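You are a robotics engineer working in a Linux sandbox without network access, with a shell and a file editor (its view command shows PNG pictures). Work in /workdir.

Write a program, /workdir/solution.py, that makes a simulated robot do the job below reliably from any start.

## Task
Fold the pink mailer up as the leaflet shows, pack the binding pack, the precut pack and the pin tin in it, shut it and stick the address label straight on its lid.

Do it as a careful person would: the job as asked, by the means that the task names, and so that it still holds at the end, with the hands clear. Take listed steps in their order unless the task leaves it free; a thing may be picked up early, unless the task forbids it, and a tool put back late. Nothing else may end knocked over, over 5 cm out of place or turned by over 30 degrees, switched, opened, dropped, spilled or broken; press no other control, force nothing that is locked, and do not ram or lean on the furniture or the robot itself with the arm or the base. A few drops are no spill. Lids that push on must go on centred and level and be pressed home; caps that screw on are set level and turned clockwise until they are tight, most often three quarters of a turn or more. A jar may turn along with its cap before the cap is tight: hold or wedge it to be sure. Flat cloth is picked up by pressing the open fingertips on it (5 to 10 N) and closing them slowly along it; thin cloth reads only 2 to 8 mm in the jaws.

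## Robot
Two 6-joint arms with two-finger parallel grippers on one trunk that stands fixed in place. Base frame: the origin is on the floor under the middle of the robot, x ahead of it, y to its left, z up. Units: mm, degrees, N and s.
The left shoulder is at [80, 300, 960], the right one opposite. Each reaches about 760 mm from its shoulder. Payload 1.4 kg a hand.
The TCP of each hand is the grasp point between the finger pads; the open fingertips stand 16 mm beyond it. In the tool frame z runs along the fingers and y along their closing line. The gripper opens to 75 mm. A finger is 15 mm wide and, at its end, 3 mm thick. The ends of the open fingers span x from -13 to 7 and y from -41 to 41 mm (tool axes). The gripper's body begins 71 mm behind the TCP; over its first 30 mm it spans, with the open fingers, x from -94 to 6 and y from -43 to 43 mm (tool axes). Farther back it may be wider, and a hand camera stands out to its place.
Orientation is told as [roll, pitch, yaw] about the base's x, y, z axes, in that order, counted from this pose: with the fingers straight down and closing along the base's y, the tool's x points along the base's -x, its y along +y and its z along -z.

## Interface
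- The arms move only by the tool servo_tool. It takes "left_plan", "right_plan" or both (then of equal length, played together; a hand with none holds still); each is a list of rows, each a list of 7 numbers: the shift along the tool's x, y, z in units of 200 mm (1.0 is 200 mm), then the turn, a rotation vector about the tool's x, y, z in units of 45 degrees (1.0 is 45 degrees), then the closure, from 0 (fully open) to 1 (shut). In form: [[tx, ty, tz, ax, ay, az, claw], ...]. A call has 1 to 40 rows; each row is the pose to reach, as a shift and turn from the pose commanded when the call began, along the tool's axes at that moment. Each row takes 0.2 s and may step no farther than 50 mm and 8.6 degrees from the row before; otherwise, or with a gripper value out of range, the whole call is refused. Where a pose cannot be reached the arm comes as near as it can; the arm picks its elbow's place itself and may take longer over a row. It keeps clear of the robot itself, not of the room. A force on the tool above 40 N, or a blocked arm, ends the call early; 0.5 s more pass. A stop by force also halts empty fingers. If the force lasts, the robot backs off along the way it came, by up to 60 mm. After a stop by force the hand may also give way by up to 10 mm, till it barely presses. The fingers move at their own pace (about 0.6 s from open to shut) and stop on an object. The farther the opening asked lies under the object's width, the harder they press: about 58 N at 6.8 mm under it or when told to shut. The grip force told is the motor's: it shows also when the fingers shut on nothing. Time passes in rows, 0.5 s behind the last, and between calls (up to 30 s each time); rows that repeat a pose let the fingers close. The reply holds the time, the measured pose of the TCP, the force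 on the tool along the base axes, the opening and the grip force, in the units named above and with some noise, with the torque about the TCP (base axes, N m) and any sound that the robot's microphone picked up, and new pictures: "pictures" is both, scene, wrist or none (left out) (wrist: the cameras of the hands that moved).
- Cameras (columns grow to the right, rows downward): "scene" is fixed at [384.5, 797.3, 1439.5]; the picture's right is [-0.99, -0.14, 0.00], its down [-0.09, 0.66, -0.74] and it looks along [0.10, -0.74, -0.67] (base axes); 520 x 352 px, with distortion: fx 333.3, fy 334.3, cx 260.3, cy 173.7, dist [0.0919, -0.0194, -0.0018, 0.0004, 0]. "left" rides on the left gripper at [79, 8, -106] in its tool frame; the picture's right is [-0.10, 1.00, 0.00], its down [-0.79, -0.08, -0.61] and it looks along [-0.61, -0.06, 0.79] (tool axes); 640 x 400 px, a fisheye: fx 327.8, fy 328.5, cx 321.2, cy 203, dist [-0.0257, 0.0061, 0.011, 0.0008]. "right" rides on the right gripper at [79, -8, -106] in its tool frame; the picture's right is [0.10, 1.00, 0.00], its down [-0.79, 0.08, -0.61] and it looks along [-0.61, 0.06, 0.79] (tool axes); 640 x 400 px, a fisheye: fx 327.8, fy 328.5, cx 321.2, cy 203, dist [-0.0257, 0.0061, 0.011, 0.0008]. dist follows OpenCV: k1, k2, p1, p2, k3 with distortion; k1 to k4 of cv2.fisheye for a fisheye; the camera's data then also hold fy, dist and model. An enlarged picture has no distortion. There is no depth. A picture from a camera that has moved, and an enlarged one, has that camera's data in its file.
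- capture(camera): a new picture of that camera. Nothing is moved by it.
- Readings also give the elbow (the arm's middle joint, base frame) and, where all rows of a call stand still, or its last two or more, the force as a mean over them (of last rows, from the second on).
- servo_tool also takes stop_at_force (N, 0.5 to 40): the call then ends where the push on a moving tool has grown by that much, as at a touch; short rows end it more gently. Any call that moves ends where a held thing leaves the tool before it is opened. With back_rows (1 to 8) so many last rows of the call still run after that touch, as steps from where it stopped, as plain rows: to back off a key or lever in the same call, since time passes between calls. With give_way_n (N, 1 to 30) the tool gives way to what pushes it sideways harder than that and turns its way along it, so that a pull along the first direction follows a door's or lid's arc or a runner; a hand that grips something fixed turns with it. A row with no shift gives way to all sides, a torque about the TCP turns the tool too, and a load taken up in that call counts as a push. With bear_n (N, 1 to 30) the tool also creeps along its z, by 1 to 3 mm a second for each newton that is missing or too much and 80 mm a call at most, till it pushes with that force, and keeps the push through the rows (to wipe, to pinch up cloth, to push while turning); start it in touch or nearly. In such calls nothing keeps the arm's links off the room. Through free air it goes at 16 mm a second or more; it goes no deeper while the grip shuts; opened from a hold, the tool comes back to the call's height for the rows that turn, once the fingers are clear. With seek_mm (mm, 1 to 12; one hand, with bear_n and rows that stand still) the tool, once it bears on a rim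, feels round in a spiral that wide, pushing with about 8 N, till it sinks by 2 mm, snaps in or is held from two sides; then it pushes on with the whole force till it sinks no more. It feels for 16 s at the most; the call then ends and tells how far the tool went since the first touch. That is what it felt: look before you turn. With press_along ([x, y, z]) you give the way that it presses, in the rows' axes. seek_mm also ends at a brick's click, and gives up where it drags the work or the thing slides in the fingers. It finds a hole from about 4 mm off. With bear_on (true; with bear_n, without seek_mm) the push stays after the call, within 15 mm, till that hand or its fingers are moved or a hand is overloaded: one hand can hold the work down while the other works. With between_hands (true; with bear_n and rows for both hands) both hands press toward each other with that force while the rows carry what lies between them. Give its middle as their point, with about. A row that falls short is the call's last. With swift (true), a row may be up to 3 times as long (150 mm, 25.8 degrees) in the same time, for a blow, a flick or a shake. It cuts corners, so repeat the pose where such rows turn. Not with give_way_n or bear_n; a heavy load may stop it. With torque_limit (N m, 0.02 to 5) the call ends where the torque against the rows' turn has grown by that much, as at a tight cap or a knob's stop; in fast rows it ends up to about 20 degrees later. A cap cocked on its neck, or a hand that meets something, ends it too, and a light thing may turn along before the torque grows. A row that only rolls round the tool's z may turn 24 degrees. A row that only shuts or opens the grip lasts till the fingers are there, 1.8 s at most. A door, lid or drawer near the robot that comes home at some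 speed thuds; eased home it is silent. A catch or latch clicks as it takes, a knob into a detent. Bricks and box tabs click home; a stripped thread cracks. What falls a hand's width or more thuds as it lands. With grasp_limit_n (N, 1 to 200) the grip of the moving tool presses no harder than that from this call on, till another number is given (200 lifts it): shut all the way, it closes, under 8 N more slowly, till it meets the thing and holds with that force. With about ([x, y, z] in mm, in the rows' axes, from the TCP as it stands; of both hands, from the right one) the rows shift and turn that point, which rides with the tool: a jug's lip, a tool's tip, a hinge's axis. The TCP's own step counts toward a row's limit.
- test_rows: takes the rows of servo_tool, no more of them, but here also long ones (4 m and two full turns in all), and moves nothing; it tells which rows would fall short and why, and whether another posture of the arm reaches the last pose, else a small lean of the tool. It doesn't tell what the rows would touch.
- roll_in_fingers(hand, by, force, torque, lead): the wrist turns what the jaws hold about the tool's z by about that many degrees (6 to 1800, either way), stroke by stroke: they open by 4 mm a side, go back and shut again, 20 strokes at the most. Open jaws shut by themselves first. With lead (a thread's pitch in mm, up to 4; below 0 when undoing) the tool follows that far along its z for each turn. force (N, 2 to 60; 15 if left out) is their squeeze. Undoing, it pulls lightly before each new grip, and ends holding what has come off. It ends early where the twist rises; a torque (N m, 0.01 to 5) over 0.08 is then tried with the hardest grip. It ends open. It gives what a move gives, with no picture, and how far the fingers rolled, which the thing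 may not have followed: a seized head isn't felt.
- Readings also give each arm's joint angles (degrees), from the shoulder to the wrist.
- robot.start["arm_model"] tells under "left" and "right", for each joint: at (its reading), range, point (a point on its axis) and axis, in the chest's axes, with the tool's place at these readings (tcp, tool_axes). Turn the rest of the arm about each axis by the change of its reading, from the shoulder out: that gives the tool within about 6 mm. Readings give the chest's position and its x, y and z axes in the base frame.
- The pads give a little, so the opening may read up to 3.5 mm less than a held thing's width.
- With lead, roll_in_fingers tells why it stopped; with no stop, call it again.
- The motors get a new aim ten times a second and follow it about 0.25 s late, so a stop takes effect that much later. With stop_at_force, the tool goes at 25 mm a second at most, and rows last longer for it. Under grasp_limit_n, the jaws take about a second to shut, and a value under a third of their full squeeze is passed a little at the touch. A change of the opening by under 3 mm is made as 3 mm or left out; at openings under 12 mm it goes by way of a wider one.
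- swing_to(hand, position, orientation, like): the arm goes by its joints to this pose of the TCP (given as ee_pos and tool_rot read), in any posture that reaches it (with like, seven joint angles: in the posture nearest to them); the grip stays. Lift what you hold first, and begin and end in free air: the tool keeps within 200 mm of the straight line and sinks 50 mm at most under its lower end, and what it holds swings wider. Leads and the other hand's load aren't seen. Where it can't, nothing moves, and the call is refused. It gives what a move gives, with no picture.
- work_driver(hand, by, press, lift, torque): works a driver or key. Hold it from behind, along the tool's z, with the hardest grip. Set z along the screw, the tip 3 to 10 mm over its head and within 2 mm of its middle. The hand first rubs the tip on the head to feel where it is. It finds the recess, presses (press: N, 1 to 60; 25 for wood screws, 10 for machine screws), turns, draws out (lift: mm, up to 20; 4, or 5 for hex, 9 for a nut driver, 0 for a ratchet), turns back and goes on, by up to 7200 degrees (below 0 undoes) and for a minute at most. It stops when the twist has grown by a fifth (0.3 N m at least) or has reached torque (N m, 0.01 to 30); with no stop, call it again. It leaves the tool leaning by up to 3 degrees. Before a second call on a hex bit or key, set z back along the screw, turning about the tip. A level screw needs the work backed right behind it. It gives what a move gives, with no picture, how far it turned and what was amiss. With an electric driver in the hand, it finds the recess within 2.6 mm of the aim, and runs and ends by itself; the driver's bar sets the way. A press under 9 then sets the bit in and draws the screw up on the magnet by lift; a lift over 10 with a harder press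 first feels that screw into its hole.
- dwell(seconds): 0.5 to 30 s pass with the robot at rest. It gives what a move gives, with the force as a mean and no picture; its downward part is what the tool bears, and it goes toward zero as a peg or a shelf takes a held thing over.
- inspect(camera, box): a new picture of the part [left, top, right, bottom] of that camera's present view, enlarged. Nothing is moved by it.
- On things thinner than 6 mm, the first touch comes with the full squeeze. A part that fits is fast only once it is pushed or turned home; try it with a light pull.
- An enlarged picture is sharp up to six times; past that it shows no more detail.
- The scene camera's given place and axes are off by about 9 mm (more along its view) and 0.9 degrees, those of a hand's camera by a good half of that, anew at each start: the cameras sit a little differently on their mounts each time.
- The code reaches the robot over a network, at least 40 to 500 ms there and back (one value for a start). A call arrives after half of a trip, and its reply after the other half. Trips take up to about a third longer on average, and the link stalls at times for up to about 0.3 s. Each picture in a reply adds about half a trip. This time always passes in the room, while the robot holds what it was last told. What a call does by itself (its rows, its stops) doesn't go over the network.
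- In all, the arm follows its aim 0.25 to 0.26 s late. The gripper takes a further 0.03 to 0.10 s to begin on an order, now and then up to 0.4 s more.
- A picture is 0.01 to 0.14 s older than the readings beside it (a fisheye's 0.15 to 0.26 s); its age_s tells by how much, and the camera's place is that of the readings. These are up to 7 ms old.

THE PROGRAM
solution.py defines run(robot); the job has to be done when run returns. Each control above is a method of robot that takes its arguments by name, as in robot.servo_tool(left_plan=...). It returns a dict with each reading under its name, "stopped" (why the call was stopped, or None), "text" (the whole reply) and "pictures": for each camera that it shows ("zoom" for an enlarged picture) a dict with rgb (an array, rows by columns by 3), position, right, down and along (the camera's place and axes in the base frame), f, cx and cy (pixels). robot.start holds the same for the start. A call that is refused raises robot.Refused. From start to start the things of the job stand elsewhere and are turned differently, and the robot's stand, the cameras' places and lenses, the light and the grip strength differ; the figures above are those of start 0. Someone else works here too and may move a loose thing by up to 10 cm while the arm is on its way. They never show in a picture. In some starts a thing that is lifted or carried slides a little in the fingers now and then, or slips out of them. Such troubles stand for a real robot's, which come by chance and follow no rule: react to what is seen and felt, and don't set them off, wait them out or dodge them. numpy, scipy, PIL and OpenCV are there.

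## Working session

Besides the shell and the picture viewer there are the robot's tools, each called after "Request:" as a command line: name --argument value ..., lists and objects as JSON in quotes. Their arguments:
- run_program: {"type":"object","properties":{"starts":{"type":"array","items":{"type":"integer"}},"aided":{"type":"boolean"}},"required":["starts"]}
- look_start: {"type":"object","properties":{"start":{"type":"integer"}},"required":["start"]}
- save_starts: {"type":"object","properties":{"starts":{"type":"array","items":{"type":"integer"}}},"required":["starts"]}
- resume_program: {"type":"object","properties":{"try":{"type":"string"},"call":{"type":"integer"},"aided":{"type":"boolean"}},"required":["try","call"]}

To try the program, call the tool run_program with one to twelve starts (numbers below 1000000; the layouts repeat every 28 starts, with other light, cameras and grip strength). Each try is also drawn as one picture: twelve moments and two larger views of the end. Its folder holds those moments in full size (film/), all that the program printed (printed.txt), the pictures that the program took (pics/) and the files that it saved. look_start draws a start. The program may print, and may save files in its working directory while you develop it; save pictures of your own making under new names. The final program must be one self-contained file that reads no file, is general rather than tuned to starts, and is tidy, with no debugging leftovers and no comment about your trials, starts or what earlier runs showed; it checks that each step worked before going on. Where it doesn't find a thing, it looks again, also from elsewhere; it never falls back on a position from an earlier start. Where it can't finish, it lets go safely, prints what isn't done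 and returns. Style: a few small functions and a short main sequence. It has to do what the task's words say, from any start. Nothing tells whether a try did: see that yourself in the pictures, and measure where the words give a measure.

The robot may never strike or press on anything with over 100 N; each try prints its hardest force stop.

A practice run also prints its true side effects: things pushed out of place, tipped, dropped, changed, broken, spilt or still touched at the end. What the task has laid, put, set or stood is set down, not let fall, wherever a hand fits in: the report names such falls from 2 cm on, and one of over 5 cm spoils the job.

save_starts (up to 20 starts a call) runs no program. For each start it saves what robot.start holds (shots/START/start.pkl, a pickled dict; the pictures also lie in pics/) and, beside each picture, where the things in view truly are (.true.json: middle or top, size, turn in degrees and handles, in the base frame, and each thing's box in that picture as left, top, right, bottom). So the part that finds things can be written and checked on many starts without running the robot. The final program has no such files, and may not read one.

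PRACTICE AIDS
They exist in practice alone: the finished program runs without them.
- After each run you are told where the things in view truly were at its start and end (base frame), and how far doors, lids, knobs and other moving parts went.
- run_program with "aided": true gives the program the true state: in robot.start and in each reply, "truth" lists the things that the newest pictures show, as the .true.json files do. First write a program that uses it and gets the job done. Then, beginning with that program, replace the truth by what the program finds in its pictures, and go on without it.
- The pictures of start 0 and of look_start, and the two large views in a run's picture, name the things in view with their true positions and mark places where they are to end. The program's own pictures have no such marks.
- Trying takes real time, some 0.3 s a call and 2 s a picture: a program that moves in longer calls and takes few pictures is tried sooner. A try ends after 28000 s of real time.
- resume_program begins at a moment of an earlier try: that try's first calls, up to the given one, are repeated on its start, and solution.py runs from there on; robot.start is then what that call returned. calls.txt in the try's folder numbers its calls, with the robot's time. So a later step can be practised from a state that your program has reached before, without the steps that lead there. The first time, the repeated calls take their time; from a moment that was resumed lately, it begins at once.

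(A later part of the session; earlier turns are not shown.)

Request:
run_program --starts '[157,303,159,160,161,162,163,164,165,166,167,168]'

```text
start 157: the program ran to its end; ended at 1971 s after 970 calls; force stops 0; side effects: none; picture: runs/095_start157/film.png
truly, at the start (base frame, mm): pink mailer middle [456.0, 154.0, 741.0], turned -102.0 degrees; binding pack middle [488.0, -304.0, 748.0], turned 107.0 degrees; pink mailer inside top [460.0, 153.0, 742.0], turned -102.0 degrees; precut pack middle [680.0, 253.0, 750.0], turned -51.0 degrees; pin tin middle [621.0, 365.0, 748.0], turned 104.0 degrees; address label middle [702.0, -219.0, 815.0], turned -57.0 degrees; pink mailer right inner wall middle [415.0, -32.0, 741.0], turned to 0.0 degrees (shut 90.0, open 0.0); pink mailer right wall top middle [422.0, 0.0, 741.0], turned to 0.0 degrees (shut 90.0, open 0.0); pink mailer right front ear middle [345.0, 59.0, 741.0], turned to -0.0 degrees (shut 90.0, open 0.0); pink mailer right outer wall middle [429.0, 32.0, 741.0], turned to -0.0 degrees (shut 90.0, open 0.0); pink mailer right back ear middle [517.0, 21.0, 741.0], turned to 0.0 degrees (shut 90.0, open 0.0); pink mailer front wall middle [369.0, 173.0, 741.0], turned to 0.0 degrees (shut 90.0, open 0.0); pink mailer left front ear middle [395.0, 287.0, 741.0], turned to -0.0 degrees (shut 90.0, open 0.0); pink mailer right lid wing middle [608.0, 10.0, 741.0], turned to 0.0 degrees (shut 90.0, open 0.0); pink mailer back wall middle [543.0, 135.0, 741.0], turned to -0.0 degrees (shut 90.0, open 0.0); pink mailer left inner wall middle [497.0, 340.0, 741.0], turned to 0.0 degrees (shut 90.0, open 0.0)
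truly, at the end (base frame, mm): address label middle [444.0, -80.0, 802.0], turned -75.0 degrees
truly, parts that move: pink mailer right inner wall turns from 90 (shut) to 0 (open) degrees: 0 at the start, 0 to 108.2 on the way, 91.5 at the end; pink mailer right wall top turns from 90 (shut) to 0 (open) degrees: 0 at the start, 0 to 104.1 on the way, 87.8 at the end; pink mailer right front ear turns from 90 (shut) to 0 (open) degrees: -0 at the start, -1.5 to 150.4 on the way, 89.5 at the end; pink mailer right outer wall turns from 90 (shut) to 0 (open) degrees: -0 at the start, -0 to 90.4 on the way, 89.6 at the end; pink mailer right back ear turns from 90 (shut) to 0 (open) degrees: 0 at the start, -80.4 to 144.1 on the way, 89.5 at the end; pink mailer front wall turns from 90 (shut) to 0 (open) degrees: 0 at the start, 0 to 138.2 on the way, 89.2 at the end; pink mailer left front ear turns from 90 (shut) to 0 (open) degrees: -0 at the start, -1.9 to 148.7 on the way, 90.1 at the end; pink mailer right lid wing turns from 90 (shut) to 0 (open) degrees: 0 at the start, 0 to 152.8 on the way, 91.2 at the end
The mailer is packed, shut and labelled.

start 303: the program ran to its end; ended at 2221 s after 1093 calls; force stops 0; side effects: none; picture: runs/095_start303/film.png
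truly, at the start (base frame, mm): pink mailer middle [380.0, -40.0, 741.0], turned -61.0 degrees; binding pack middle [382.0, -390.0, 748.0], turned -20.0 degrees; pink mailer inside top [384.0, -38.0, 742.0], turned -61.0 degrees; precut pack middle [306.0, 197.0, 750.0], turned 76.0 degrees; pin tin middle [533.0, 89.0, 750.0], turned -92.0 degrees; address label middle [494.0, -436.0, 815.0], turned -64.0 degrees; pink mailer left outer wall middle [319.0, 68.0, 741.0], turned to -0.0 degrees (shut 90.0, open 0.0); pink mailer left wall top middle [303.0, 97.0, 741.0], turned to -0.0 degrees (shut 90.0, open 0.0); pink mailer left inner wall middle [287.0, 126.0, 741.0], turned to -0.0 degrees (shut 90.0, open 0.0); pink mailer left back ear middle [400.0, 105.0, 741.0], turned to 0.0 degrees (shut 90.0, open 0.0); pink mailer left front ear middle [246.0, 18.0, 741.0], turned to -0.0 degrees (shut 90.0, open 0.0); pink mailer back wall middle [458.0, 4.0, 741.0], turned to -0.0 degrees (shut 90.0, open 0.0); pink mailer front wall middle [303.0, -84.0, 741.0], turned to -0.0 degrees (shut 90.0, open 0.0); pink mailer left lid wing middle [484.0, 142.0, 741.0], turned to 0.0 degrees (shut 90.0, open 0.0); pink mailer right front ear middle [361.0, -185.0, 741.0], turned to -0.0 degrees (shut 90.0, open 0.0); pink mailer lid middle [535.0, 47.0, 741.0], turned to -0.0 degrees (shut 90.0, open 0.0)
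truly, at the end (base frame, mm): address label middle [423.0, -47.0, 802.0], turned -76.0 degrees; cone pin middle [410.0, -725.0, 784.0], turned -90.0 degrees
truly, parts that move: pink mailer left outer wall turns from 90 (shut) to 0 (open) degrees: -0 at the start, -8.4 to 90.4 on the way, 89.6 at the end; pink mailer left wall top turns from 90 (shut) to 0 (open) degrees: -0 at the start, -14.2 to 103.2 on the way, 88.7 at the end; pink mailer left inner wall turns from 90 (shut) to 0 (open) degrees: -0 at the start, -14.5 to 106.9 on the way, 90.6 at the end; pink mailer left back ear turns from 90 (shut) to 0 (open) degrees: 0 at the start, -80.3 to 140.7 on the way, 89.5 at the end; pink mailer left front ear turns from 90 (shut) to 0 (open) degrees: -0 at the start, -2.4 to 148.9 on the way, 89.5 at the end; pink mailer back wall turns from 90 (shut) to 0 (open) degrees: -0 at the start, -0.9 to 131.3 on the way, 91.1 at the end; pink mailer front wall turns from 90 (shut) to 0 (open) degrees: -0 at the start, -0 to 138.5 on the way, 89.3 at the end; pink mailer left lid wing turns from 90 (shut) to 0 (open) degrees: 0 at the start, -1.2 to 150.2 on the way, 89.6 at the end
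the right back ear crease stands at 45 degrees
The mailer is packed, shut and labelled.

start 159: the program ran to its end; ended at 1879 s after 969 calls; force stops 0; side effects: none; picture: runs/095_start159/film.png
truly, at the start (base frame, mm): pink mailer middle [411.0, 90.0, 741.0], turned -89.0 degrees; binding pack middle [485.0, -310.0, 748.0], turned 176.0 degrees; pink mailer inside top [415.0, 90.0, 742.0], turned -89.0 degrees; precut pack middle [427.0, 412.0, 748.0], turned -58.0 degrees; pin tin middle [625.0, 305.0, 748.0], turned 48.0 degrees; address label middle [595.0, -123.0, 815.0], turned -109.0 degrees; pink mailer left front ear middle [321.0, 205.0, 741.0], turned to -0.0 degrees (shut 90.0, open 0.0); pink mailer left outer wall middle [409.0, 214.0, 741.0], turned to -0.0 degrees (shut 90.0, open 0.0); pink mailer left wall top middle [409.0, 248.0, 741.0], turned to 0.0 degrees (shut 90.0, open 0.0); pink mailer left inner wall middle [408.0, 280.0, 741.0], turned to 0.0 degrees (shut 90.0, open 0.0); pink mailer front wall middle [321.0, 89.0, 741.0], turned to 0.0 degrees (shut 90.0, open 0.0); pink mailer left back ear middle [497.0, 208.0, 741.0], turned to 0.0 degrees (shut 90.0, open 0.0); cone pin middle [460.0, -525.0, 784.0], turned -90.0 degrees; pink mailer back wall middle [500.0, 91.0, 741.0], turned to -0.0 degrees (shut 90.0, open 0.0); cone pin middle [505.0, -525.0, 784.0], turned -90.0 degrees; pink mailer right front ear middle [324.0, -28.0, 741.0], turned to -0.0 degrees (shut 90.0, open 0.0)
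truly, at the end (base frame, mm): address label middle [418.0, -44.0, 802.0], turned -79.0 degrees
truly, parts that move: pink mailer left front ear turns from 90 (shut) to 0 (open) degrees: -0 at the start, -0.5 to 148.5 on the way, 90 at the end; pink mailer left outer wall turns from 90 (shut) to 0 (open) degrees: -0 at the start, -6.9 to 90.4 on the way, 89.6 at the end; pink mailer left wall top turns from 90 (shut) to 0 (open) degrees: 0 at the start, -11.5 to 103.5 on the way, 88.5 at the end; pink mailer left inner wall turns from 90 (shut) to 0 (open) degrees: 0 at the start, -11.9 to 107.4 on the way, 90.9 at the end; pink mailer front wall turns from 90 (shut) to 0 (open) degrees: 0 at the start, 0 to 135.1 on the way, 89.4 at the end; pink mailer left back ear turns from 90 (shut) to 0 (open) degrees: 0 at the start, -80.5 to 141.8 on the way, 89.5 at the end; pink mailer back wall turns from 90 (shut) to 0 (open) degrees: -0 at the start, -0.8 to 141.8 on the way, 91 at the end; pink mailer right front ear turns from 90 (shut) to 0 (open) degrees: -0 at the start, -0.2 to 144.7 on the way, 89.5 at the end
The mailer is packed, shut and labelled.

start 160: the program ran to its end; ended at 2032 s after 967 calls; force stops 0; side effects: none; picture: runs/095_start160/film.png
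truly, at the start (base frame, mm): pink mailer middle [447.0, -48.0, 741.0], turned -58.0 degrees; binding pack middle [345.0, -317.0, 748.0], turned 28.0 degrees; pink mailer inside top [451.0, -46.0, 742.0], turned -58.0 degrees; precut pack middle [384.0, 217.0, 748.0], turned -15.0 degrees; pin tin middle [476.0, 208.0, 748.0], turned -159.0 degrees; address label middle [465.0, -429.0, 815.0], turned -64.0 degrees; pink mailer right front ear middle [434.0, -194.0, 741.0], turned to -0.0 degrees (shut 90.0, open 0.0); pink mailer front wall middle [372.0, -95.0, 741.0], turned to 0.0 degrees (shut 90.0, open 0.0); pink mailer right outer wall middle [513.0, -154.0, 741.0], turned to -0.0 degrees (shut 90.0, open 0.0); pink mailer right wall top middle [530.0, -183.0, 741.0], turned to 0.0 degrees (shut 90.0, open 0.0); pink mailer left front ear middle [311.0, 5.0, 741.0], turned to -0.0 degrees (shut 90.0, open 0.0); pink mailer right inner wall middle [548.0, -211.0, 741.0], turned to 0.0 degrees (shut 90.0, open 0.0); label feeder middle [499.0, -412.0, 777.0], turned -64.0 degrees; pink mailer left outer wall middle [382.0, 57.0, 741.0], turned to -0.0 degrees (shut 90.0, open 0.0); pink mailer right back ear middle [584.0, -102.0, 741.0], turned to 0.0 degrees (shut 90.0, open 0.0); pink mailer back wall middle [524.0, -1.0, 741.0], turned to -0.0 degrees (shut 90.0, open 0.0)
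truly, at the end (base frame, mm): address label middle [431.0, -72.0, 802.0], turned -76.0 degrees; cone pin middle [410.0, -675.0, 784.0], turned -90.0 degrees
truly, parts that move: pink mailer right front ear turns from 90 (shut) to 0 (open) degrees: -0 at the start, -1.3 to 147.2 on the way, 89.5 at the end; pink mailer front wall turns from 90 (shut) to 0 (open) degrees: 0 at the start, 0 to 138.4 on the way, 89.2 at the end; pink mailer right outer wall turns from 90 (shut) to 0 (open) degrees: -0 at the start, -0 to 90.4 on the way, 89.6 at the end; pink mailer right wall top turns from 90 (shut) to 0 (open) degrees: 0 at the start, 0 to 104.1 on the way, 87.4 at the end; pink mailer left front ear turns from 90 (shut) to 0 (open) degrees: -0 at the start, -2.3 to 148.3 on the way, 89.5 at the end; pink mailer right inner wall turns from 90 (shut) to 0 (open) degrees: 0 at the start, 0 to 108.4 on the way, 91.9 at the end; pink mailer left outer wall turns from 90 (shut) to 0 (open) degrees: -0 at the start, -8.5 to 90.4 on the way, 89.6 at the end; pink mailer right back ear turns from 90 (shut) to 0 (open) degrees: 0 at the start, -76.9 to 142.3 on the way, 89.5 at the end
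The mailer is packed, shut and labelled.

start 161: the program ran to its end; ended at 1803 s after 951 calls; force stops 0; side effects: none; picture: runs/095_start161/film.png
truly, at the start (base frame, mm): pink mailer middle [380.0, 23.0, 741.0], turned -72.0 degrees; binding pack middle [491.0, -290.0, 748.0], turned 175.0 degrees; pink mailer inside top [384.0, 25.0, 742.0], turned -72.0 degrees; precut pack middle [364.0, 417.0, 748.0], turned -139.0 degrees; pin tin middle [412.0, 330.0, 748.0], turned 108.0 degrees; address label middle [601.0, -289.0, 815.0], turned -66.0 degrees; pink mailer left inner wall middle [322.0, 205.0, 741.0], turned to 0.0 degrees (shut 90.0, open 0.0); pink mailer left wall top middle [332.0, 173.0, 741.0], turned to 0.0 degrees (shut 90.0, open 0.0); pink mailer left outer wall middle [342.0, 142.0, 741.0], turned to -0.0 degrees (shut 90.0, open 0.0); pink mailer left back ear middle [428.0, 162.0, 741.0], turned to 0.0 degrees (shut 90.0, open 0.0); pink mailer left front ear middle [261.0, 108.0, 741.0], turned to -0.0 degrees (shut 90.0, open 0.0); cone pin middle [410.0, -575.0, 784.0], turned -90.0 degrees; pink mailer left lid wing middle [518.0, 182.0, 741.0], turned to 0.0 degrees (shut 90.0, open 0.0); cone pin middle [455.0, -575.0, 784.0], turned -90.0 degrees; pink mailer back wall middle [466.0, 51.0, 741.0], turned to -0.0 degrees (shut 90.0, open 0.0); pink mailer front wall middle [296.0, -4.0, 741.0], turned to 0.0 degrees (shut 90.0, open 0.0)
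truly, at the end (base frame, mm): address label middle [423.0, -73.0, 802.0], turned -77.0 degrees; cone pin middle [410.0, -575.0, 784.0], turned -90.0 degrees
truly, parts that move: pink mailer left inner wall turns from 90 (shut) to 0 (open) degrees: 0 at the start, -13.3 to 108.1 on the way, 91.3 at the end; pink mailer left wall top turns from 90 (shut) to 0 (open) degrees: 0 at the start, -12.9 to 103.5 on the way, 88.1 at the end; pink mailer left outer wall turns from 90 (shut) to 0 (open) degrees: -0 at the start, -8.3 to 90.4 on the way, 89.6 at the end; pink mailer left back ear turns from 90 (shut) to 0 (open) degrees: 0 at the start, -80.6 to 143.6 on the way, 89.5 at the end; pink mailer left front ear turns from 90 (shut) to 0 (open) degrees: -0 at the start, -1.1 to 145.2 on the way, 90 at the end; pink mailer left lid wing turns from 90 (shut) to 0 (open) degrees: 0 at the start, -0.3 to 155.3 on the way, 92.8 at the end; pink mailer back wall turns from 90 (shut) to 0 (open) degrees: -0 at the start, -0.7 to 143.4 on the way, 91.1 at the end; pink mailer front wall turns from 90 (shut) to 0 (open) degrees: 0 at the start, 0 to 137.7 on the way, 89.3 at the end
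The mailer is packed, shut and labelled.

start 162: the program ran to its end; ended at 2212 s after 1010 calls; force stops 0; side effects: none; picture: runs/095_start162/film.png
truly, at the start (base frame, mm): pink mailer middle [410.0, 107.0, 741.0], turned -94.0 degrees; binding pack middle [388.0, -349.0, 748.0], turned -93.0 degrees; pink mailer inside top [414.0, 107.0, 742.0], turned -94.0 degrees; precut pack middle [647.0, 327.0, 748.0], turned -62.0 degrees; pin tin middle [411.0, 309.0, 750.0], turned -84.0 degrees; address label middle [641.0, -188.0, 815.0], turned -118.0 degrees; thread guide middle [535.0, -478.0, 753.0], turned -180.0 degrees; pink mailer left inner wall middle [424.0, 297.0, 741.0], turned to -0.0 degrees (shut 90.0, open 0.0); pink mailer left wall top middle [422.0, 264.0, 741.0], turned to -0.0 degrees (shut 90.0, open 0.0); pink mailer left front ear middle [331.0, 230.0, 741.0], turned to -0.0 degrees (shut 90.0, open 0.0); pink mailer left outer wall middle [419.0, 231.0, 741.0], turned to -0.0 degrees (shut 90.0, open 0.0); pink mailer right inner wall middle [397.0, -83.0, 741.0], turned to 0.0 degrees (shut 90.0, open 0.0)
truly, at the end (base frame, mm): address label middle [445.0, -59.0, 802.0], turned -74.0 degrees; cone pin middle [460.0, -575.0, 784.0], turned -90.0 degrees
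truly, parts that move: pink mailer left inner wall turns from 90 (shut) to 0 (open) degrees: -0 at the start, -13.3 to 107.3 on the way, 90.7 at the end; pink mailer left wall top turns from 90 (shut) to 0 (open) degrees: -0 at the start, -13 to 103.7 on the way, 88.6 at the end; pink mailer left front ear turns from 90 (shut) to 0 (open) degrees: -0 at the start, -2.1 to 148.7 on the way, 89.5 at the end; pink mailer left outer wall turns from 90 (shut) to 0 (open) degrees: -0 at the start, -8.6 to 90.4 on the way, 89.6 at the end; pink mailer right inner wall turns from 90 (shut) to 0 (open) degrees: 0 at the start, 0 to 106.9 on the way, 91.7 at the end; pink mailer front wall turns from 90 (shut) to 0 (open) degrees: 0 at the start, 0 to 138.3 on the way, 89.4 at the end; pink mailer left back ear turns from 90 (shut) to 0 (open) degrees: 0 at the start, -78.3 to 142.2 on the way, 89.5 at the end; pink mailer back wall turns from 90 (shut) to 0 (open) degrees: -0 at the start, -3.3 to 130.9 on the way, 91 at the end
the binding pack is not between the fingers
stopped in row 5 (left hand): the held thing left the tool; the commanded pose is now the measured one
The mailer is packed, shut and labelled.

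start 163: the program ran to its end; ended at 1885 s after 952 calls; force stops 0; side effects: none; picture: runs/095_start163/film.png
truly, at the start (base frame, mm): pink mailer middle [380.0, -40.0, 741.0], turned -61.0 degrees; binding pack middle [382.0, -390.0, 748.0], turned -20.0 degrees; pink mailer inside top [384.0, -38.0, 742.0], turned -61.0 degrees; precut pack middle [306.0, 197.0, 750.0], turned 76.0 degrees; pin tin middle [533.0, 89.0, 750.0], turned -92.0 degrees; address label middle [494.0, -436.0, 815.0], turned -64.0 degrees; pink mailer right front ear middle [361.0, -185.0, 741.0], turned to -0.0 degrees (shut 90.0, open 0.0); pink mailer left front ear middle [246.0, 18.0, 741.0], turned to -0.0 degrees (shut 90.0, open 0.0); pink mailer left wall top middle [303.0, 97.0, 741.0], turned to -0.0 degrees (shut 90.0, open 0.0); pink mailer left outer wall middle [319.0, 68.0, 741.0], turned to -0.0 degrees (shut 90.0, open 0.0); pink mailer left inner wall middle [287.0, 126.0, 741.0], turned to -0.0 degrees (shut 90.0, open 0.0); pink mailer right inner wall middle [474.0, -206.0, 741.0], turned to -0.0 degrees (shut 90.0, open 0.0); pink mailer right wall top middle [458.0, -178.0, 741.0], turned to -0.0 degrees (shut 90.0, open 0.0); pink mailer right outer wall middle [441.0, -149.0, 741.0], turned to -0.0 degrees (shut 90.0, open 0.0); pink mailer front wall middle [303.0, -84.0, 741.0], turned to -0.0 degrees (shut 90.0, open 0.0); pink mailer left back ear middle [400.0, 105.0, 741.0], turned to 0.0 degrees (shut 90.0, open 0.0)
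truly, at the end (base frame, mm): address label middle [423.0, -50.0, 802.0], turned -76.0 degrees
truly, parts that move: pink mailer right front ear turns from 90 (shut) to 0 (open) degrees: -0 at the start, -1.2 to 149.2 on the way, 89.5 at the end; pink mailer left front ear turns from 90 (shut) to 0 (open) degrees: -0 at the start, -3.3 to 148.5 on the way, 89.5 at the end; pink mailer left wall top turns from 90 (shut) to 0 (open) degrees: -0 at the start, -9.5 to 103.6 on the way, 88.3 at the end; pink mailer left outer wall turns from 90 (shut) to 0 (open) degrees: -0 at the start, -6.7 to 90.4 on the way, 89.6 at the end; pink mailer left inner wall turns from 90 (shut) to 0 (open) degrees: -0 at the start, -9.9 to 105.5 on the way, 91 at the end; pink mailer right inner wall turns from 90 (shut) to 0 (open) degrees: -0 at the start, -0 to 107.3 on the way, 92 at the end; pink mailer right wall top turns from 90 (shut) to 0 (open) degrees: -0 at the start, -0 to 104.1 on the way, 87.3 at the end; pink mailer right outer wall turns from 90 (shut) to 0 (open) degrees: -0 at the start, -0 to 90.4 on the way, 89.6 at the end
the binding pack is not between the fingers
The mailer is packed, shut and labelled.

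start 164: the program ran to its end; ended at 2024 s after 965 calls; force stops 0; side effects: none; picture: runs/095_start164/film.png
truly, at the start (base frame, mm): pink mailer middle [418.0, -95.0, 741.0], turned -96.0 degrees; binding pack middle [470.0, -377.0, 748.0], turned 119.0 degrees; pink mailer inside top [422.0, -96.0, 742.0], turned -96.0 degrees; precut pack middle [350.0, 247.0, 748.0], turned -153.0 degrees; pin tin middle [545.0, 120.0, 748.0], turned 16.0 degrees; address label middle [575.0, -387.0, 815.0], turned -123.0 degrees; pink mailer left front ear middle [342.0, 30.0, 741.0], turned to -0.0 degrees (shut 90.0, open 0.0); cone pin middle [410.0, -675.0, 784.0], turned -90.0 degrees; pink mailer front wall middle [329.0, -87.0, 741.0], turned to 0.0 degrees (shut 90.0, open 0.0); cone pin middle [455.0, -675.0, 784.0], turned -90.0 degrees; pink mailer left outer wall middle [430.0, 29.0, 741.0], turned to -0.0 degrees (shut 90.0, open 0.0); pink mailer left wall top middle [433.0, 62.0, 741.0], turned to 0.0 degrees (shut 90.0, open 0.0); pink mailer left inner wall middle [436.0, 94.0, 741.0], turned to 0.0 degrees (shut 90.0, open 0.0); thread guide middle [485.0, -578.0, 753.0], turned -180.0 degrees; cone pin middle [500.0, -675.0, 784.0], turned -90.0 degrees; square mast middle [550.0, -675.0, 834.0], turned -90.0 degrees
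truly, at the end (base frame, mm): address label middle [427.0, -57.0, 802.0], turned -77.0 degrees; cone pin middle [410.0, -675.0, 784.0], turned -90.0 degrees
truly, parts that move: pink mailer left front ear turns from 90 (shut) to 0 (open) degrees: -0 at the start, -0.6 to 146 on the way, 89.5 at the end; pink mailer front wall turns from 90 (shut) to 0 (open) degrees: 0 at the start, 0 to 137.4 on the way, 89.3 at the end; pink mailer left outer wall turns from 90 (shut) to 0 (open) degrees: -0 at the start, -5.9 to 90.4 on the way, 89.6 at the end; pink mailer left wall top turns from 90 (shut) to 0 (open) degrees: 0 at the start, -8.4 to 103.6 on the way, 88.9 at the end; pink mailer left inner wall turns from 90 (shut) to 0 (open) degrees: 0 at the start, -8.7 to 108.2 on the way, 90.5 at the end; pink mailer right inner wall turns from 90 (shut) to 0 (open) degrees: 0 at the start, 0 to 102.7 on the way, 91.8 at the end; pink mailer right wall top turns from 90 (shut) to 0 (open) degrees: 0 at the start, 0 to 104.1 on the way, 87.5 at the end; pink mailer right front ear turns from 90 (shut) to 0 (open) degrees: -0 at the start, -0.8 to 146 on the way, 89.5 at the end
The mailer is packed, shut and labelled.

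start 165: the program ran to its end; ended at 2311 s after 996 calls; force stops 0; side effects: none; picture: runs/095_start165/film.png
truly, at the start (base frame, mm): pink mailer middle [512.0, 158.0, 741.0], turned 133.0 degrees; binding pack middle [526.0, -164.0, 748.0], turned -35.0 degrees; pink mailer inside top [509.0, 155.0, 742.0], turned 133.0 degrees; precut pack middle [539.0, 403.0, 748.0], turned -169.0 degrees; pin tin middle [719.0, 289.0, 748.0], turned 127.0 degrees; address label middle [703.0, -185.0, 815.0], turned -96.0 degrees; cone pin middle [510.0, -525.0, 784.0], turned -90.0 degrees; cone pin middle [555.0, -525.0, 784.0], turned -90.0 degrees; pink mailer right inner wall middle [382.0, 298.0, 741.0], turned to -0.0 degrees (shut 90.0, open 0.0); thread guide middle [585.0, -428.0, 753.0], turned -180.0 degrees; cone pin middle [600.0, -525.0, 784.0], turned -90.0 degrees; pink mailer right wall top middle [405.0, 274.0, 741.0], turned to -0.0 degrees (shut 90.0, open 0.0); square mast middle [650.0, -525.0, 834.0], turned -90.0 degrees; pink mailer right outer wall middle [427.0, 249.0, 741.0], turned to -0.0 degrees (shut 90.0, open 0.0); pink mailer right front ear middle [497.0, 303.0, 741.0], turned to -0.0 degrees (shut 90.0, open 0.0); pink mailer right back ear middle [368.0, 184.0, 741.0], turned to 0.0 degrees (shut 90.0, open 0.0)
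truly, at the end (base frame, mm): address label middle [444.0, -63.0, 802.0], turned -79.0 degrees
truly, parts that move: pink mailer right inner wall turns from 90 (shut) to 0 (open) degrees: -0 at the start, -0 to 103 on the way, 91.6 at the end; pink mailer right wall top turns from 90 (shut) to 0 (open) degrees: -0 at the start, -0 to 104 on the way, 87.7 at the end; pink mailer right outer wall turns from 90 (shut) to 0 (open) degrees: -0 at the start, -0.1 to 90.4 on the way, 89.6 at the end; pink mailer right front ear turns from 90 (shut) to 0 (open) degrees: -0 at the start, -1.5 to 150.6 on the way, 89.5 at the end; pink mailer right back ear turns from 90 (shut) to 0 (open) degrees: 0 at the start, -80.1 to 148.4 on the way, 89.5 at the end; pink mailer right lid wing turns from 90 (shut) to 0 (open) degrees: 0 at the start, 0 to 153.4 on the way, 91.5 at the end; pink mailer back wall turns from 90 (shut) to 0 (open) degrees: -0 at the start, -1.7 to 134.7 on the way, 91 at the end; pink mailer lid turns from 90 (shut) to 0 (open) degrees: -0 at the start, -84.4 to 91.1 on the way, 91.1 at the end
The mailer is packed, shut and labelled.

start 166: the program ran to its end; ended at 125 s after 93 calls; force stops 0; side effects: none; picture: runs/095_start166/film.png
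truly, at the start (base frame, mm): pink mailer middle [325.0, 30.0, 741.0], turned -82.0 degrees; binding pack middle [300.0, -320.0, 748.0], turned -119.0 degrees; pink mailer inside top [329.0, 31.0, 742.0], turned -82.0 degrees; precut pack middle [403.0, 320.0, 748.0], turned -30.0 degrees; pin tin middle [500.0, 272.0, 748.0], turned 75.0 degrees; address label middle [511.0, -244.0, 815.0], turned -81.0 degrees; pink mailer right inner wall middle [353.0, -158.0, 741.0], turned to 0.0 degrees (shut 90.0, open 0.0); pink mailer left outer wall middle [307.0, 153.0, 741.0], turned to -0.0 degrees (shut 90.0, open 0.0); pink mailer right wall top middle [348.0, -126.0, 741.0], turned to 0.0 degrees (shut 90.0, open 0.0); pink mailer left wall top middle [302.0, 186.0, 741.0], turned to 0.0 degrees (shut 90.0, open 0.0); pink mailer right outer wall middle [343.0, -93.0, 741.0], turned to -0.0 degrees (shut 90.0, open 0.0); pink mailer left front ear middle [221.0, 133.0, 741.0], turned to -0.0 degrees (shut 90.0, open 0.0); pink mailer left back ear middle [395.0, 159.0, 741.0], turned to 0.0 degrees (shut 90.0, open 0.0); pink mailer left inner wall middle [298.0, 219.0, 741.0], turned to 0.0 degrees (shut 90.0, open 0.0); pink mailer right back ear middle [429.0, -73.0, 741.0], turned to 0.0 degrees (shut 90.0, open 0.0); pink mailer right front ear middle [255.0, -98.0, 741.0], turned to -0.0 degrees (shut 90.0, open 0.0)
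truly, at the end (base frame, mm): pink mailer middle [325.0, 30.0, 741.0], turned -82.0 degrees; binding pack middle [300.0, -320.0, 748.0], turned -119.0 degrees; pink mailer inside top [329.0, 31.0, 742.0], turned -82.0 degrees; precut pack middle [403.0, 320.0, 748.0], turned -30.0 degrees; pin tin middle [500.0, 272.0, 748.0], turned 75.0 degrees; address label middle [511.0, -244.0, 815.0], turned -81.0 degrees; pink mailer left front ear middle [221.0, 133.0, 741.0], turned to -0.0 degrees (shut 90.0, open 0.0); pink mailer left wall top middle [302.0, 186.0, 741.0], turned to 0.0 degrees (shut 90.0, open 0.0); pink mailer left inner wall middle [298.0, 219.0, 741.0], turned to 0.0 degrees (shut 90.0, open 0.0); pink mailer left outer wall middle [307.0, 153.0, 741.0], turned to -0.0 degrees (shut 90.0, open 0.0); pink mailer left back ear middle [395.0, 159.0, 741.0], turned to 0.0 degrees (shut 90.0, open 0.0); pink mailer front wall middle [237.0, 17.0, 741.0], turned to 0.0 degrees (shut 90.0, open 0.0); pink mailer back wall middle [414.0, 43.0, 741.0], turned to -0.0 degrees (shut 90.0, open 0.0); pink mailer left lid wing middle [487.0, 163.0, 741.0], turned to 0.0 degrees (shut 90.0, open 0.0); pink mailer right front ear middle [255.0, -98.0, 741.0], turned to -0.0 degrees (shut 90.0, open 0.0); pink mailer lid middle [501.0, 56.0, 741.0], turned to 0.0 degrees (shut 90.0, open 0.0)
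truly, parts that move: pink mailer right inner wall turns from 90 (shut) to 0 (open) degrees: 0 at the start, 0 to 0 on the way, 0 at the end; pink mailer left outer wall turns from 90 (shut) to 0 (open) degrees: -0 at the start, -0 to -0 on the way, -0 at the end; pink mailer right wall top turns from 90 (shut) to 0 (open) degrees: 0 at the start, 0 to 0 on the way, 0 at the end; pink mailer left wall top turns from 90 (shut) to 0 (open) degrees: 0 at the start, 0 to 0 on the way, 0 at the end; pink mailer right outer wall turns from 90 (shut) to 0 (open) degrees: -0 at the start, -0 to -0 on the way, -0 at the end; pink mailer left front ear turns from 90 (shut) to 0 (open) degrees: -0 at the start, -0 to -0 on the way, -0 at the end; pink mailer left back ear turns from 90 (shut) to 0 (open) degrees: 0 at the start, 0 to 0 on the way, 0 at the end; pink mailer left inner wall turns from 90 (shut) to 0 (open) degrees: 0 at the start, 0 to 0 on the way, 0 at the end
the left hand fell short of its way
the left hand fell short of its way
the left hand fell short of its way
the left hand fell short of its way
the left hand fell short of its way
the left hand fell short of its way
Not done: find the mailer, find the packs, move the binding pack aside, move the precut pack aside, move the pin tin aside, raise the front wall, raise the back wall, build the left wall, build the right wall, pack the binding pack, pack the precut pack, pack the pin tin, fold the tuck, fold the right wing, make room for the left wing, fold the left wing, shut the lid, stick the label on, press the label down, check lid and label

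start 167: the program ran to its end; ended at 1910 s after 1062 calls; force stops 0; side effects: none; picture: runs/095_start167/film.png
truly, at the start (base frame, mm): pink mailer middle [421.0, -76.0, 741.0], turned -65.0 degrees; binding pack middle [416.0, -397.0, 748.0], turned 78.0 degrees; pink mailer inside top [425.0, -74.0, 742.0], turned -65.0 degrees; precut pack middle [631.0, 191.0, 748.0], turned -82.0 degrees; pin tin middle [471.0, 300.0, 748.0], turned 11.0 degrees; address label middle [595.0, -379.0, 815.0], turned -84.0 degrees; pink mailer right front ear middle [392.0, -219.0, 741.0], turned to -0.0 degrees (shut 90.0, open 0.0); pink mailer front wall middle [340.0, -114.0, 741.0], turned to 0.0 degrees (shut 90.0, open 0.0); pink mailer right outer wall middle [474.0, -188.0, 741.0], turned to -0.0 degrees (shut 90.0, open 0.0); pink mailer right wall top middle [489.0, -218.0, 741.0], turned to 0.0 degrees (shut 90.0, open 0.0); pink mailer right inner wall middle [503.0, -248.0, 741.0], turned to 0.0 degrees (shut 90.0, open 0.0); pink mailer left front ear middle [291.0, -8.0, 741.0], turned to -0.0 degrees (shut 90.0, open 0.0); pink mailer right back ear middle [550.0, -144.0, 741.0], turned to 0.0 degrees (shut 90.0, open 0.0); pink mailer back wall middle [502.0, -37.0, 741.0], turned to -0.0 degrees (shut 90.0, open 0.0); pink mailer left outer wall middle [368.0, 37.0, 741.0], turned to -0.0 degrees (shut 90.0, open 0.0); pink mailer left wall top middle [353.0, 67.0, 741.0], turned to 0.0 degrees (shut 90.0, open 0.0)
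truly, at the end (base frame, mm): pink mailer middle [448.0, 12.0, 741.0], turned -70.0 degrees; address label middle [449.0, 6.0, 802.0], turned -70.0 degrees; cone pin middle [460.0, -625.0, 784.0], turned -90.0 degrees
truly, parts that move: pink mailer right front ear turns from 90 (shut) to 0 (open) degrees: -0 at the start, -1.1 to 145.1 on the way, 89.5 at the end; pink mailer front wall turns from 90 (shut) to 0 (open) degrees: 0 at the start, 0 to 139.6 on the way, 89.2 at the end; pink mailer right outer wall turns from 90 (shut) to 0 (open) degrees: -0 at the start, -0 to 90.4 on the way, 89.6 at the end; pink mailer right wall top turns from 90 (shut) to 0 (open) degrees: 0 at the start, 0 to 104.1 on the way, 88.3 at the end; pink mailer right inner wall turns from 90 (shut) to 0 (open) degrees: 0 at the start, 0 to 107.6 on the way, 91 at the end; pink mailer left front ear turns from 90 (shut) to 0 (open) degrees: -0 at the start, -4 to 147.5 on the way, 89.5 at the end; pink mailer right back ear turns from 90 (shut) to 0 (open) degrees: 0 at the start, -75.6 to 147.5 on the way, 89.5 at the end; pink mailer back wall turns from 90 (shut) to 0 (open) degrees: -0 at the start, -1.2 to 155.7 on the way, 91.2 at the end
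the binding pack is not between the fingers
the lid has sprung up again
The mailer is packed, shut and labelled.

start 168: the program ran to its end; ended at 1954 s after 986 calls; force stops 0; side effects: none; picture: runs/095_start168/film.png
truly, at the start (base frame, mm): pink mailer middle [422.0, 186.0, 741.0], turned -55.0 degrees; binding pack middle [431.0, -166.0, 748.0], turned -86.0 degrees; pink mailer inside top [426.0, 188.0, 742.0], turned -55.0 degrees; precut pack middle [394.0, 427.0, 748.0], turned -115.0 degrees; pin tin middle [560.0, 399.0, 750.0], turned 129.0 degrees; address label middle [585.0, -149.0, 815.0], turned -86.0 degrees; pink mailer right front ear middle [416.0, 39.0, 741.0], turned to -0.0 degrees (shut 90.0, open 0.0); pink mailer front wall middle [349.0, 135.0, 741.0], turned to 0.0 degrees (shut 90.0, open 0.0); pink mailer left front ear middle [284.0, 232.0, 741.0], turned to -0.0 degrees (shut 90.0, open 0.0); pink mailer left outer wall middle [352.0, 288.0, 741.0], turned to 0.0 degrees (shut 90.0, open 0.0); pink mailer left wall top middle [333.0, 315.0, 741.0], turned to -0.0 degrees (shut 90.0, open 0.0); pink mailer left inner wall middle [314.0, 342.0, 741.0], turned to -0.0 degrees (shut 90.0, open 0.0); pink mailer right outer wall middle [493.0, 83.0, 741.0], turned to -0.0 degrees (shut 90.0, open 0.0); pink mailer right wall top middle [512.0, 56.0, 741.0], turned to -0.0 degrees (shut 90.0, open 0.0); pink mailer left back ear middle [428.0, 332.0, 741.0], turned to 0.0 degrees (shut 90.0, open 0.0); pink mailer right inner wall middle [531.0, 29.0, 741.0], turned to -0.0 degrees (shut 90.0, open 0.0)
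truly, at the end (base frame, mm): address label middle [426.0, -9.0, 802.0], turned -70.0 degrees; cone pin middle [460.0, -525.0, 784.0], turned -90.0 degrees
truly, parts that move: pink mailer right front ear turns from 90 (shut) to 0 (open) degrees: -0 at the start, -1.3 to 149.3 on the way, 89.5 at the end; pink mailer front wall turns from 90 (shut) to 0 (open) degrees: 0 at the start, 0 to 138.4 on the way, 89.3 at the end; pink mailer left front ear turns from 90 (shut) to 0 (open) degrees: -0 at the start, -2.2 to 148.9 on the way, 90 at the end; pink mailer left outer wall turns from 90 (shut) to 0 (open) degrees: 0 at the start, -8.6 to 90.4 on the way, 89.6 at the end; pink mailer left wall top turns from 90 (shut) to 0 (open) degrees: -0 at the start, -14.4 to 103.4 on the way, 88.8 at the end; pink mailer left inner wall turns from 90 (shut) to 0 (open) degrees: -0 at the start, -15.4 to 107.8 on the way, 90.6 at the end; pink mailer right outer wall turns from 90 (shut) to 0 (open) degrees: -0 at the start, -0 to 90.4 on the way, 89.6 at the end; pink mailer right wall top turns from 90 (shut) to 0 (open) degrees: -0 at the start, -0 to 104.1 on the way, 88.5 at the end
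the precut pack is not between the fingers
The mailer is packed, shut and labelled.
```

```bash
cd /workdir; python3 tools/ends.py 095; cat runs/095_start166/calls.txt | cut -c1-120 | head -60 | paste - - -; ls runs/095_start166/pics | grep png | tr '\n' ' '; cat final/d_rig.py
```

```text
no packed view runs/095_start166
1 7.4 s servo_tool	2 8.2 s swing_to	3 15.0 s servo_tool
4 15.8 s swing_to	5 15.9 s capture	6 17.2 s inspect
7 25.1 s servo_tool	8 25.9 s swing_to	9 27.1 s servo_tool
10 27.2 s capture	11 33.1 s servo_tool	12 33.9 s swing_to
13 35.1 s servo_tool	14 35.1 s capture	15 38.0 s servo_tool
16 38.8 s swing_to	17 40.0 s servo_tool	18 40.1 s capture
19 46.8 s servo_tool	20 47.6 s swing_to	21 48.8 s servo_tool
22 48.9 s capture	23 52.2 s servo_tool	24 52.9 s swing_to
25 54.1 s servo_tool	26 54.2 s capture	27 60.1 s servo_tool
28 61.0 s swing_to	29 62.1 s servo_tool	30 62.2 s capture
31 66.2 s servo_tool	32 67.0 s swing_to	33 68.1 s servo_tool
34 68.2 s capture	35 71.4 s servo_tool	36 72.3 s swing_to
37 73.5 s servo_tool	38 73.6 s capture	39 78.5 s servo_tool
40 79.9 s servo_tool	41 80.7 s servo_tool	42 82.2 s servo_tool
43 83.2 s servo_tool	44 84.0 s swing_to	45 84.8 s servo_tool
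46 85.6 s servo_tool	47 87.0 s servo_tool	48 87.7 s servo_tool
49 89.2 s servo_tool	50 90.0 s servo_tool	51 90.8 s swing_to
52 91.7 s servo_tool	53 92.5 s servo_tool	54 93.9 s servo_tool
55 94.7 s servo_tool	56 96.1 s servo_tool	57 96.9 s servo_tool
58 97.7 s swing_to	59 98.5 s servo_tool	60 99.3 s servo_tool
000_left.png 000_right.png 000_scene.png 007_scene.png 008_zoom.png 013_left.png 018_left.png 023_left.png 028_left.png 033_left.png 038_left.png 043_left.png 048_left.png 
# ---------------------------------------------------------------- moving the hands

class Hand(Arm):
    """One arm with its gripper. Poses are true ones; its flaws tell how they differ from the motors' readings."""

    def __init__(self, rig, name, side):
        super().__init__(side)
        self.rig, self.name = rig, name
        self.motors, self.flaws = Arm(side), np.zeros(18)
        self.aim, self.gap = self.reading(), self.opening()
        self.camera = inv(self.aim) @ camera_pose(rig.reply['pictures'][name])
        self.home = at((70, 540 * side, 955), lean(88 * side, 0))
        self.hold, self.grip, self.load = None, EYE, None

    @property
    def other(self):
        return self.rig.hand(-self.side)

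    def reading(self):
        turn = Rotation.from_euler('xyz', self.rig.reply[self.name + '_tool_rot'], degrees=True)
        return pose(self.rig.reply[self.name + '_ee_pos'], turn.as_matrix() @ DOWN)

    def opening(self):
        return self.rig.reply[self.name + '_finger_gap']

    def joints(self, motor_pose=None):
        q = self.motors.solve(self.reading() if motor_pose is None else motor_pose)[0]
        return q + slack(q, self.flaws)

    def motor_joints(self, q):
        return q - slack(q - slack(q, self.flaws), self.flaws)

    def margin(self, q):
        return self.motors.margin(self.motor_joints(q))

    def shapes(self, q):
        """The arm's balls as they truly lie, and as the robot, which keeps clear of itself, believes them to."""
        return np.stack([self.balls(q), self.motors.balls(self.motor_joints(q))], -3)

    def room(self, q, gap, things, load=0):
        """How far the arm and its load stay from the table and from a tree of points, and how far from the stand."""
        fingers = [(0, y, z) for y in (gap / 2 + 2, -gap / 2 - 2) for z in (10, -20)] + [(-45, 0, -35), (0, 0, 10)]
        shapes, radii = self.shapes(q), np.r_[RADII[1:], 7, 12, 7, 12, 20, load or -99]
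        centres = np.concatenate([shapes[..., 0, 1:, :], apply(self.forward(q), fingers)], -2)
        away = np.minimum(things.query(centres, distance_upper_bound=150)[0], 150)
        return (centres[..., 2] - TABLE - radii).min(-1), (away - radii).min(-1), stand_gap(shapes)

    def pose(self):
        return self.forward(self.joints())

    def target(self):
        return self.forward(self.joints(self.aim))

    def motor_pose(self, T):
        q, margin = self.solve(T)
        if margin < -4:
            raise Failed(f'the {self.name} hand cannot reach its work')
        return self.motors.forward(self.motor_joints(q))

    def move(self, *stops, **options):
        return self.rig.move({self: stops}, **options)

    def set_gap(self, gap, hold=2, **options):
        return self.move((self.target(), gap), hold=hold, **options)

    def pinch(self, force):
        """Shuts the fingers where they are; returns the thickness of what they hold."""
        self.set_gap(0, hold=6, grasp_limit_n=force)
        return self.opening()

    def settle(self):
        """Tells the robot the aimed pose outright, so that small steps do not add up to an error."""
        turn = Rotation.from_matrix(self.aim[:3, :3] @ DOWN).as_euler('xyz', degrees=True)
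        with contextlib.suppress(Failed):
            self.rig.call('swing_to', hand=self.name, position=self.aim[:3, 3].tolist(), orientation=turn.tolist())

    def steer(self, stops, frame=EYE, push=None, limit=4, within=99, point=TIP, **options):
        """Follows stops (pose, gap, directions); the push along the directions grows until the tool keeps up."""
        push = np.zeros(len(stops[0][2])) if push is None else push
        for T, gap, ways in stops:
            for _ in range(4):
                F = frame() if callable(frame) else frame
                D = np.asarray(ways) @ F[:3, :3].T
                self.move((self.loaded(F @ T, push @ D, point), gap), **options)
                lag = D @ (apply(F @ T, point) - apply(self.pose(), point))
                push = push + 0.7 * np.linalg.solve(D @ self.compliance(F @ T, point) @ D.T, lag)
                push *= min(1, limit / (norm(push) + 1e-9))
                if norm(lag) < within:
                    break
        return push

    def reach(self, T, within=2, **options):
        self.steer([(T, self.gap, XYZ)], limit=3, within=within, hold=1, **options)

    def travel(self, T, gap=None, load=0):
        """Goes through free air to T, round whatever is in the way; load is the radius of what the hand carries."""
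        gap = self.gap if gap is None else gap
        postures = find_route(self, self.joints(self.aim), self.solve(T)[0], max(gap, self.gap), load)
        self.move(*[(P, gap) for P in self.forward(postures[1:-1])], (T, gap), step=45, careful=load > 0)
        self.settle()

    def rests(self):
        return norm(change(self.target(), self.home)) < 30

    def rest(self):
        if not self.rests():
            self.travel(self.home)


def slack(q, flaws):
    return flaws[:6] + flaws[12:] * np.radians(q - Q_MIDDLE)


class Rig:
    """The robot, and what it knows of its workplace."""

    def __init__(self, robot):
        self.robot, self.reply, self.heard = robot, robot.start, ''
        self.hands = self.left, self.right = Hand(self, 'left', 1), Hand(self, 'right', -1)
        self.scene = View(robot.start['pictures']['scene'])
        self.scene_flaws, self.trunk_flaws = np.zeros(6), np.zeros(3)
        self.tints, self.sightings = {}, []
        self.box = self.bench = None
        self.packs, self.places = new_packs(), {}

    def hand(self, side):
        return self.left if side > 0 else self.right

    def loose_packs(self):
        return [pack for pack in self.packs if pack.T is not None]

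    def things(self, *but):
        """A tree of points on all that stands in the hands' way."""
        known = [self.box, self.bench, *self.loose_packs()]
        points = np.vstack([(0, 0, 0)] + [thing.points() for thing in known if thing and thing not in but])
        return cKDTree(points[abs(points[:, 2] - TABLE) > 5])

    def call(self, tool, **arguments):
        try:
            reply = getattr(self.robot, tool)(**arguments)
        except self.robot.Refused as refusal:
            raise Failed(f'{tool} was refused: {refusal}') from None
        if 'left_ee_pos' in reply:
            self.reply = reply
        self.heard += reply.get('heard') or ''
        return reply

    def rest(self):
        for hand in self.hands:
            hand.rest()

    def wait(self, seconds):
        self.call('dwell', seconds=seconds)

    def move(self, paths, step=25, hold=0, careful=False, **options):
        """Moves hands together along their stops, each a pose or (pose, gap); careful: a lost hold is a failure."""
        ends = {}
        for hand, stops in paths.items():
            stops = [s if isinstance(s, tuple) else (s, hand.gap) for s in stops]
            ends[hand] = [(hand.motor_pose(T), gap) for T, gap in stops]
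        rows = in_rows(ends, step, hold)
        for _ in range(40):
            count = self.play({hand: r[:40] for hand, r in rows.items()}, options)
            lost = self.reply['stopped']
            if lost:
                kept = {hand: [(hand.aim, hand.gap)] * len(next(iter(rows.values()))) for hand in self.hands}
                for hand in self.hands:
                    hand.aim = hand.reading()
                if careful or 'held thing' not in lost:
                    raise Failed(lost)
                rows = in_rows({hand: r[count - 1:] for hand, r in (kept | rows).items()}, 45, 0)
            else:
                rows = {hand: r[count:] for hand, r in rows.items()}
            if not all(rows.values()):
                return

    def play(self, rows, options):
        """Plays up to 40 rows; returns how many were begun."""
        plans = {}
        for hand, stops in rows.items():
            steps = change(hand.aim, np.array([T for T, _ in stops])) / (200, 200, 200, 45, 45, 45)
            plans[hand.name + '_plan'] = np.c_[steps, [np.clip(1 - gap / 75, 0, 1) for _, gap in stops]].tolist()
        reply = self.call('servo_tool', **plans, **options)
        for hand, stops in rows.items():
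            hand.aim, hand.gap = stops[-1]
        for hand in rows:
            if any(key.startswith(hand.name + ' hand out of reach') for key in reply):
                hand.aim = hand.reading()
                raise Failed(f'the {hand.name} hand fell short of its way')
        words = (reply['stopped'] or '').split()
        return int(words[words.index('row') + 1].rstrip(':')) if 'row' in words else len(stops)


def in_rows(ends, step, hold):
    """Cuts the hands' stops into rows that are short enough for the robot."""
    starts = {hand: [(hand.aim, hand.gap)] + stops[:-1] for hand, stops in ends.items()}
    legs = {hand: change(*(np.array([T for T, _ in stops]) for stops in (starts[hand], ends[hand]))) for hand in ends}
    turn = 8.4 if step > 40 else 7
    counts = np.max([np.maximum(norm(d[:, :3]) / step, norm(d[:, 3:]) / turn) for d in legs.values()], 0).astype(int) + 1
    rows = {hand: [(T @ nudge(d * i / n), gap + (last - gap) * i / n)
                   for (T, gap), (_, last), d, n in zip(starts[hand], ends[hand], legs[hand], counts) for i in range(1, n + 1)]
            for hand in ends}
    return {hand: r + r[-1:] * hold for hand, r in rows.items()}


def find_route(hand, first, last, gap, load):
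    """Postures that lead from one to another, clear of the table, what is on it, the stand and the other arm."""
    things, other = hand.rig.things(), hand.other.shapes(hand.other.joints())

    def judge(vias):
        ends = [first, *np.clip(vias, Q_LOW + 8, Q_HIGH - 8).reshape(-1, 6), last]
        q = np.vstack([first] + [np.linspace(a, b, int(abs(b - a).max() / 3.5) + 2)[1:] for a, b in zip(ends, ends[1:])])
        room, tool = np.min([*hand.room(q, gap, things, load), arm_gap(hand.shapes(q), other)], 0), hand.forward(q)
        wanted = np.minimum(*(room[k] + 0.2 * norm(tool[:, :3, 3] - tool[k, :3, 3]) for k in (0, -1)))
        return (room - np.minimum(wanted, 25)).min(), q

    drawn, chance = vec(0, -22, 8, 10, 0, 0), np.random.default_rng(0)
    plain = [np.empty((0, 6)), [first + drawn, last + drawn], [first + drawn], [last + drawn]]
    wider = ([q + k * drawn + chance.normal(0, 5 * k, 6) * (1, 0.6, 1.5, 2, 2, 2) for q in (first, last)]
             for k in np.linspace(0.5, 3, 150))
    best = (-np.inf, None)
    for vias in itertools.chain(plain, wider):
        best = max(best, judge(np.array(vias)), key=lambda route: route[0])
        if best[0] > -4:
            break
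    return best[1]
```

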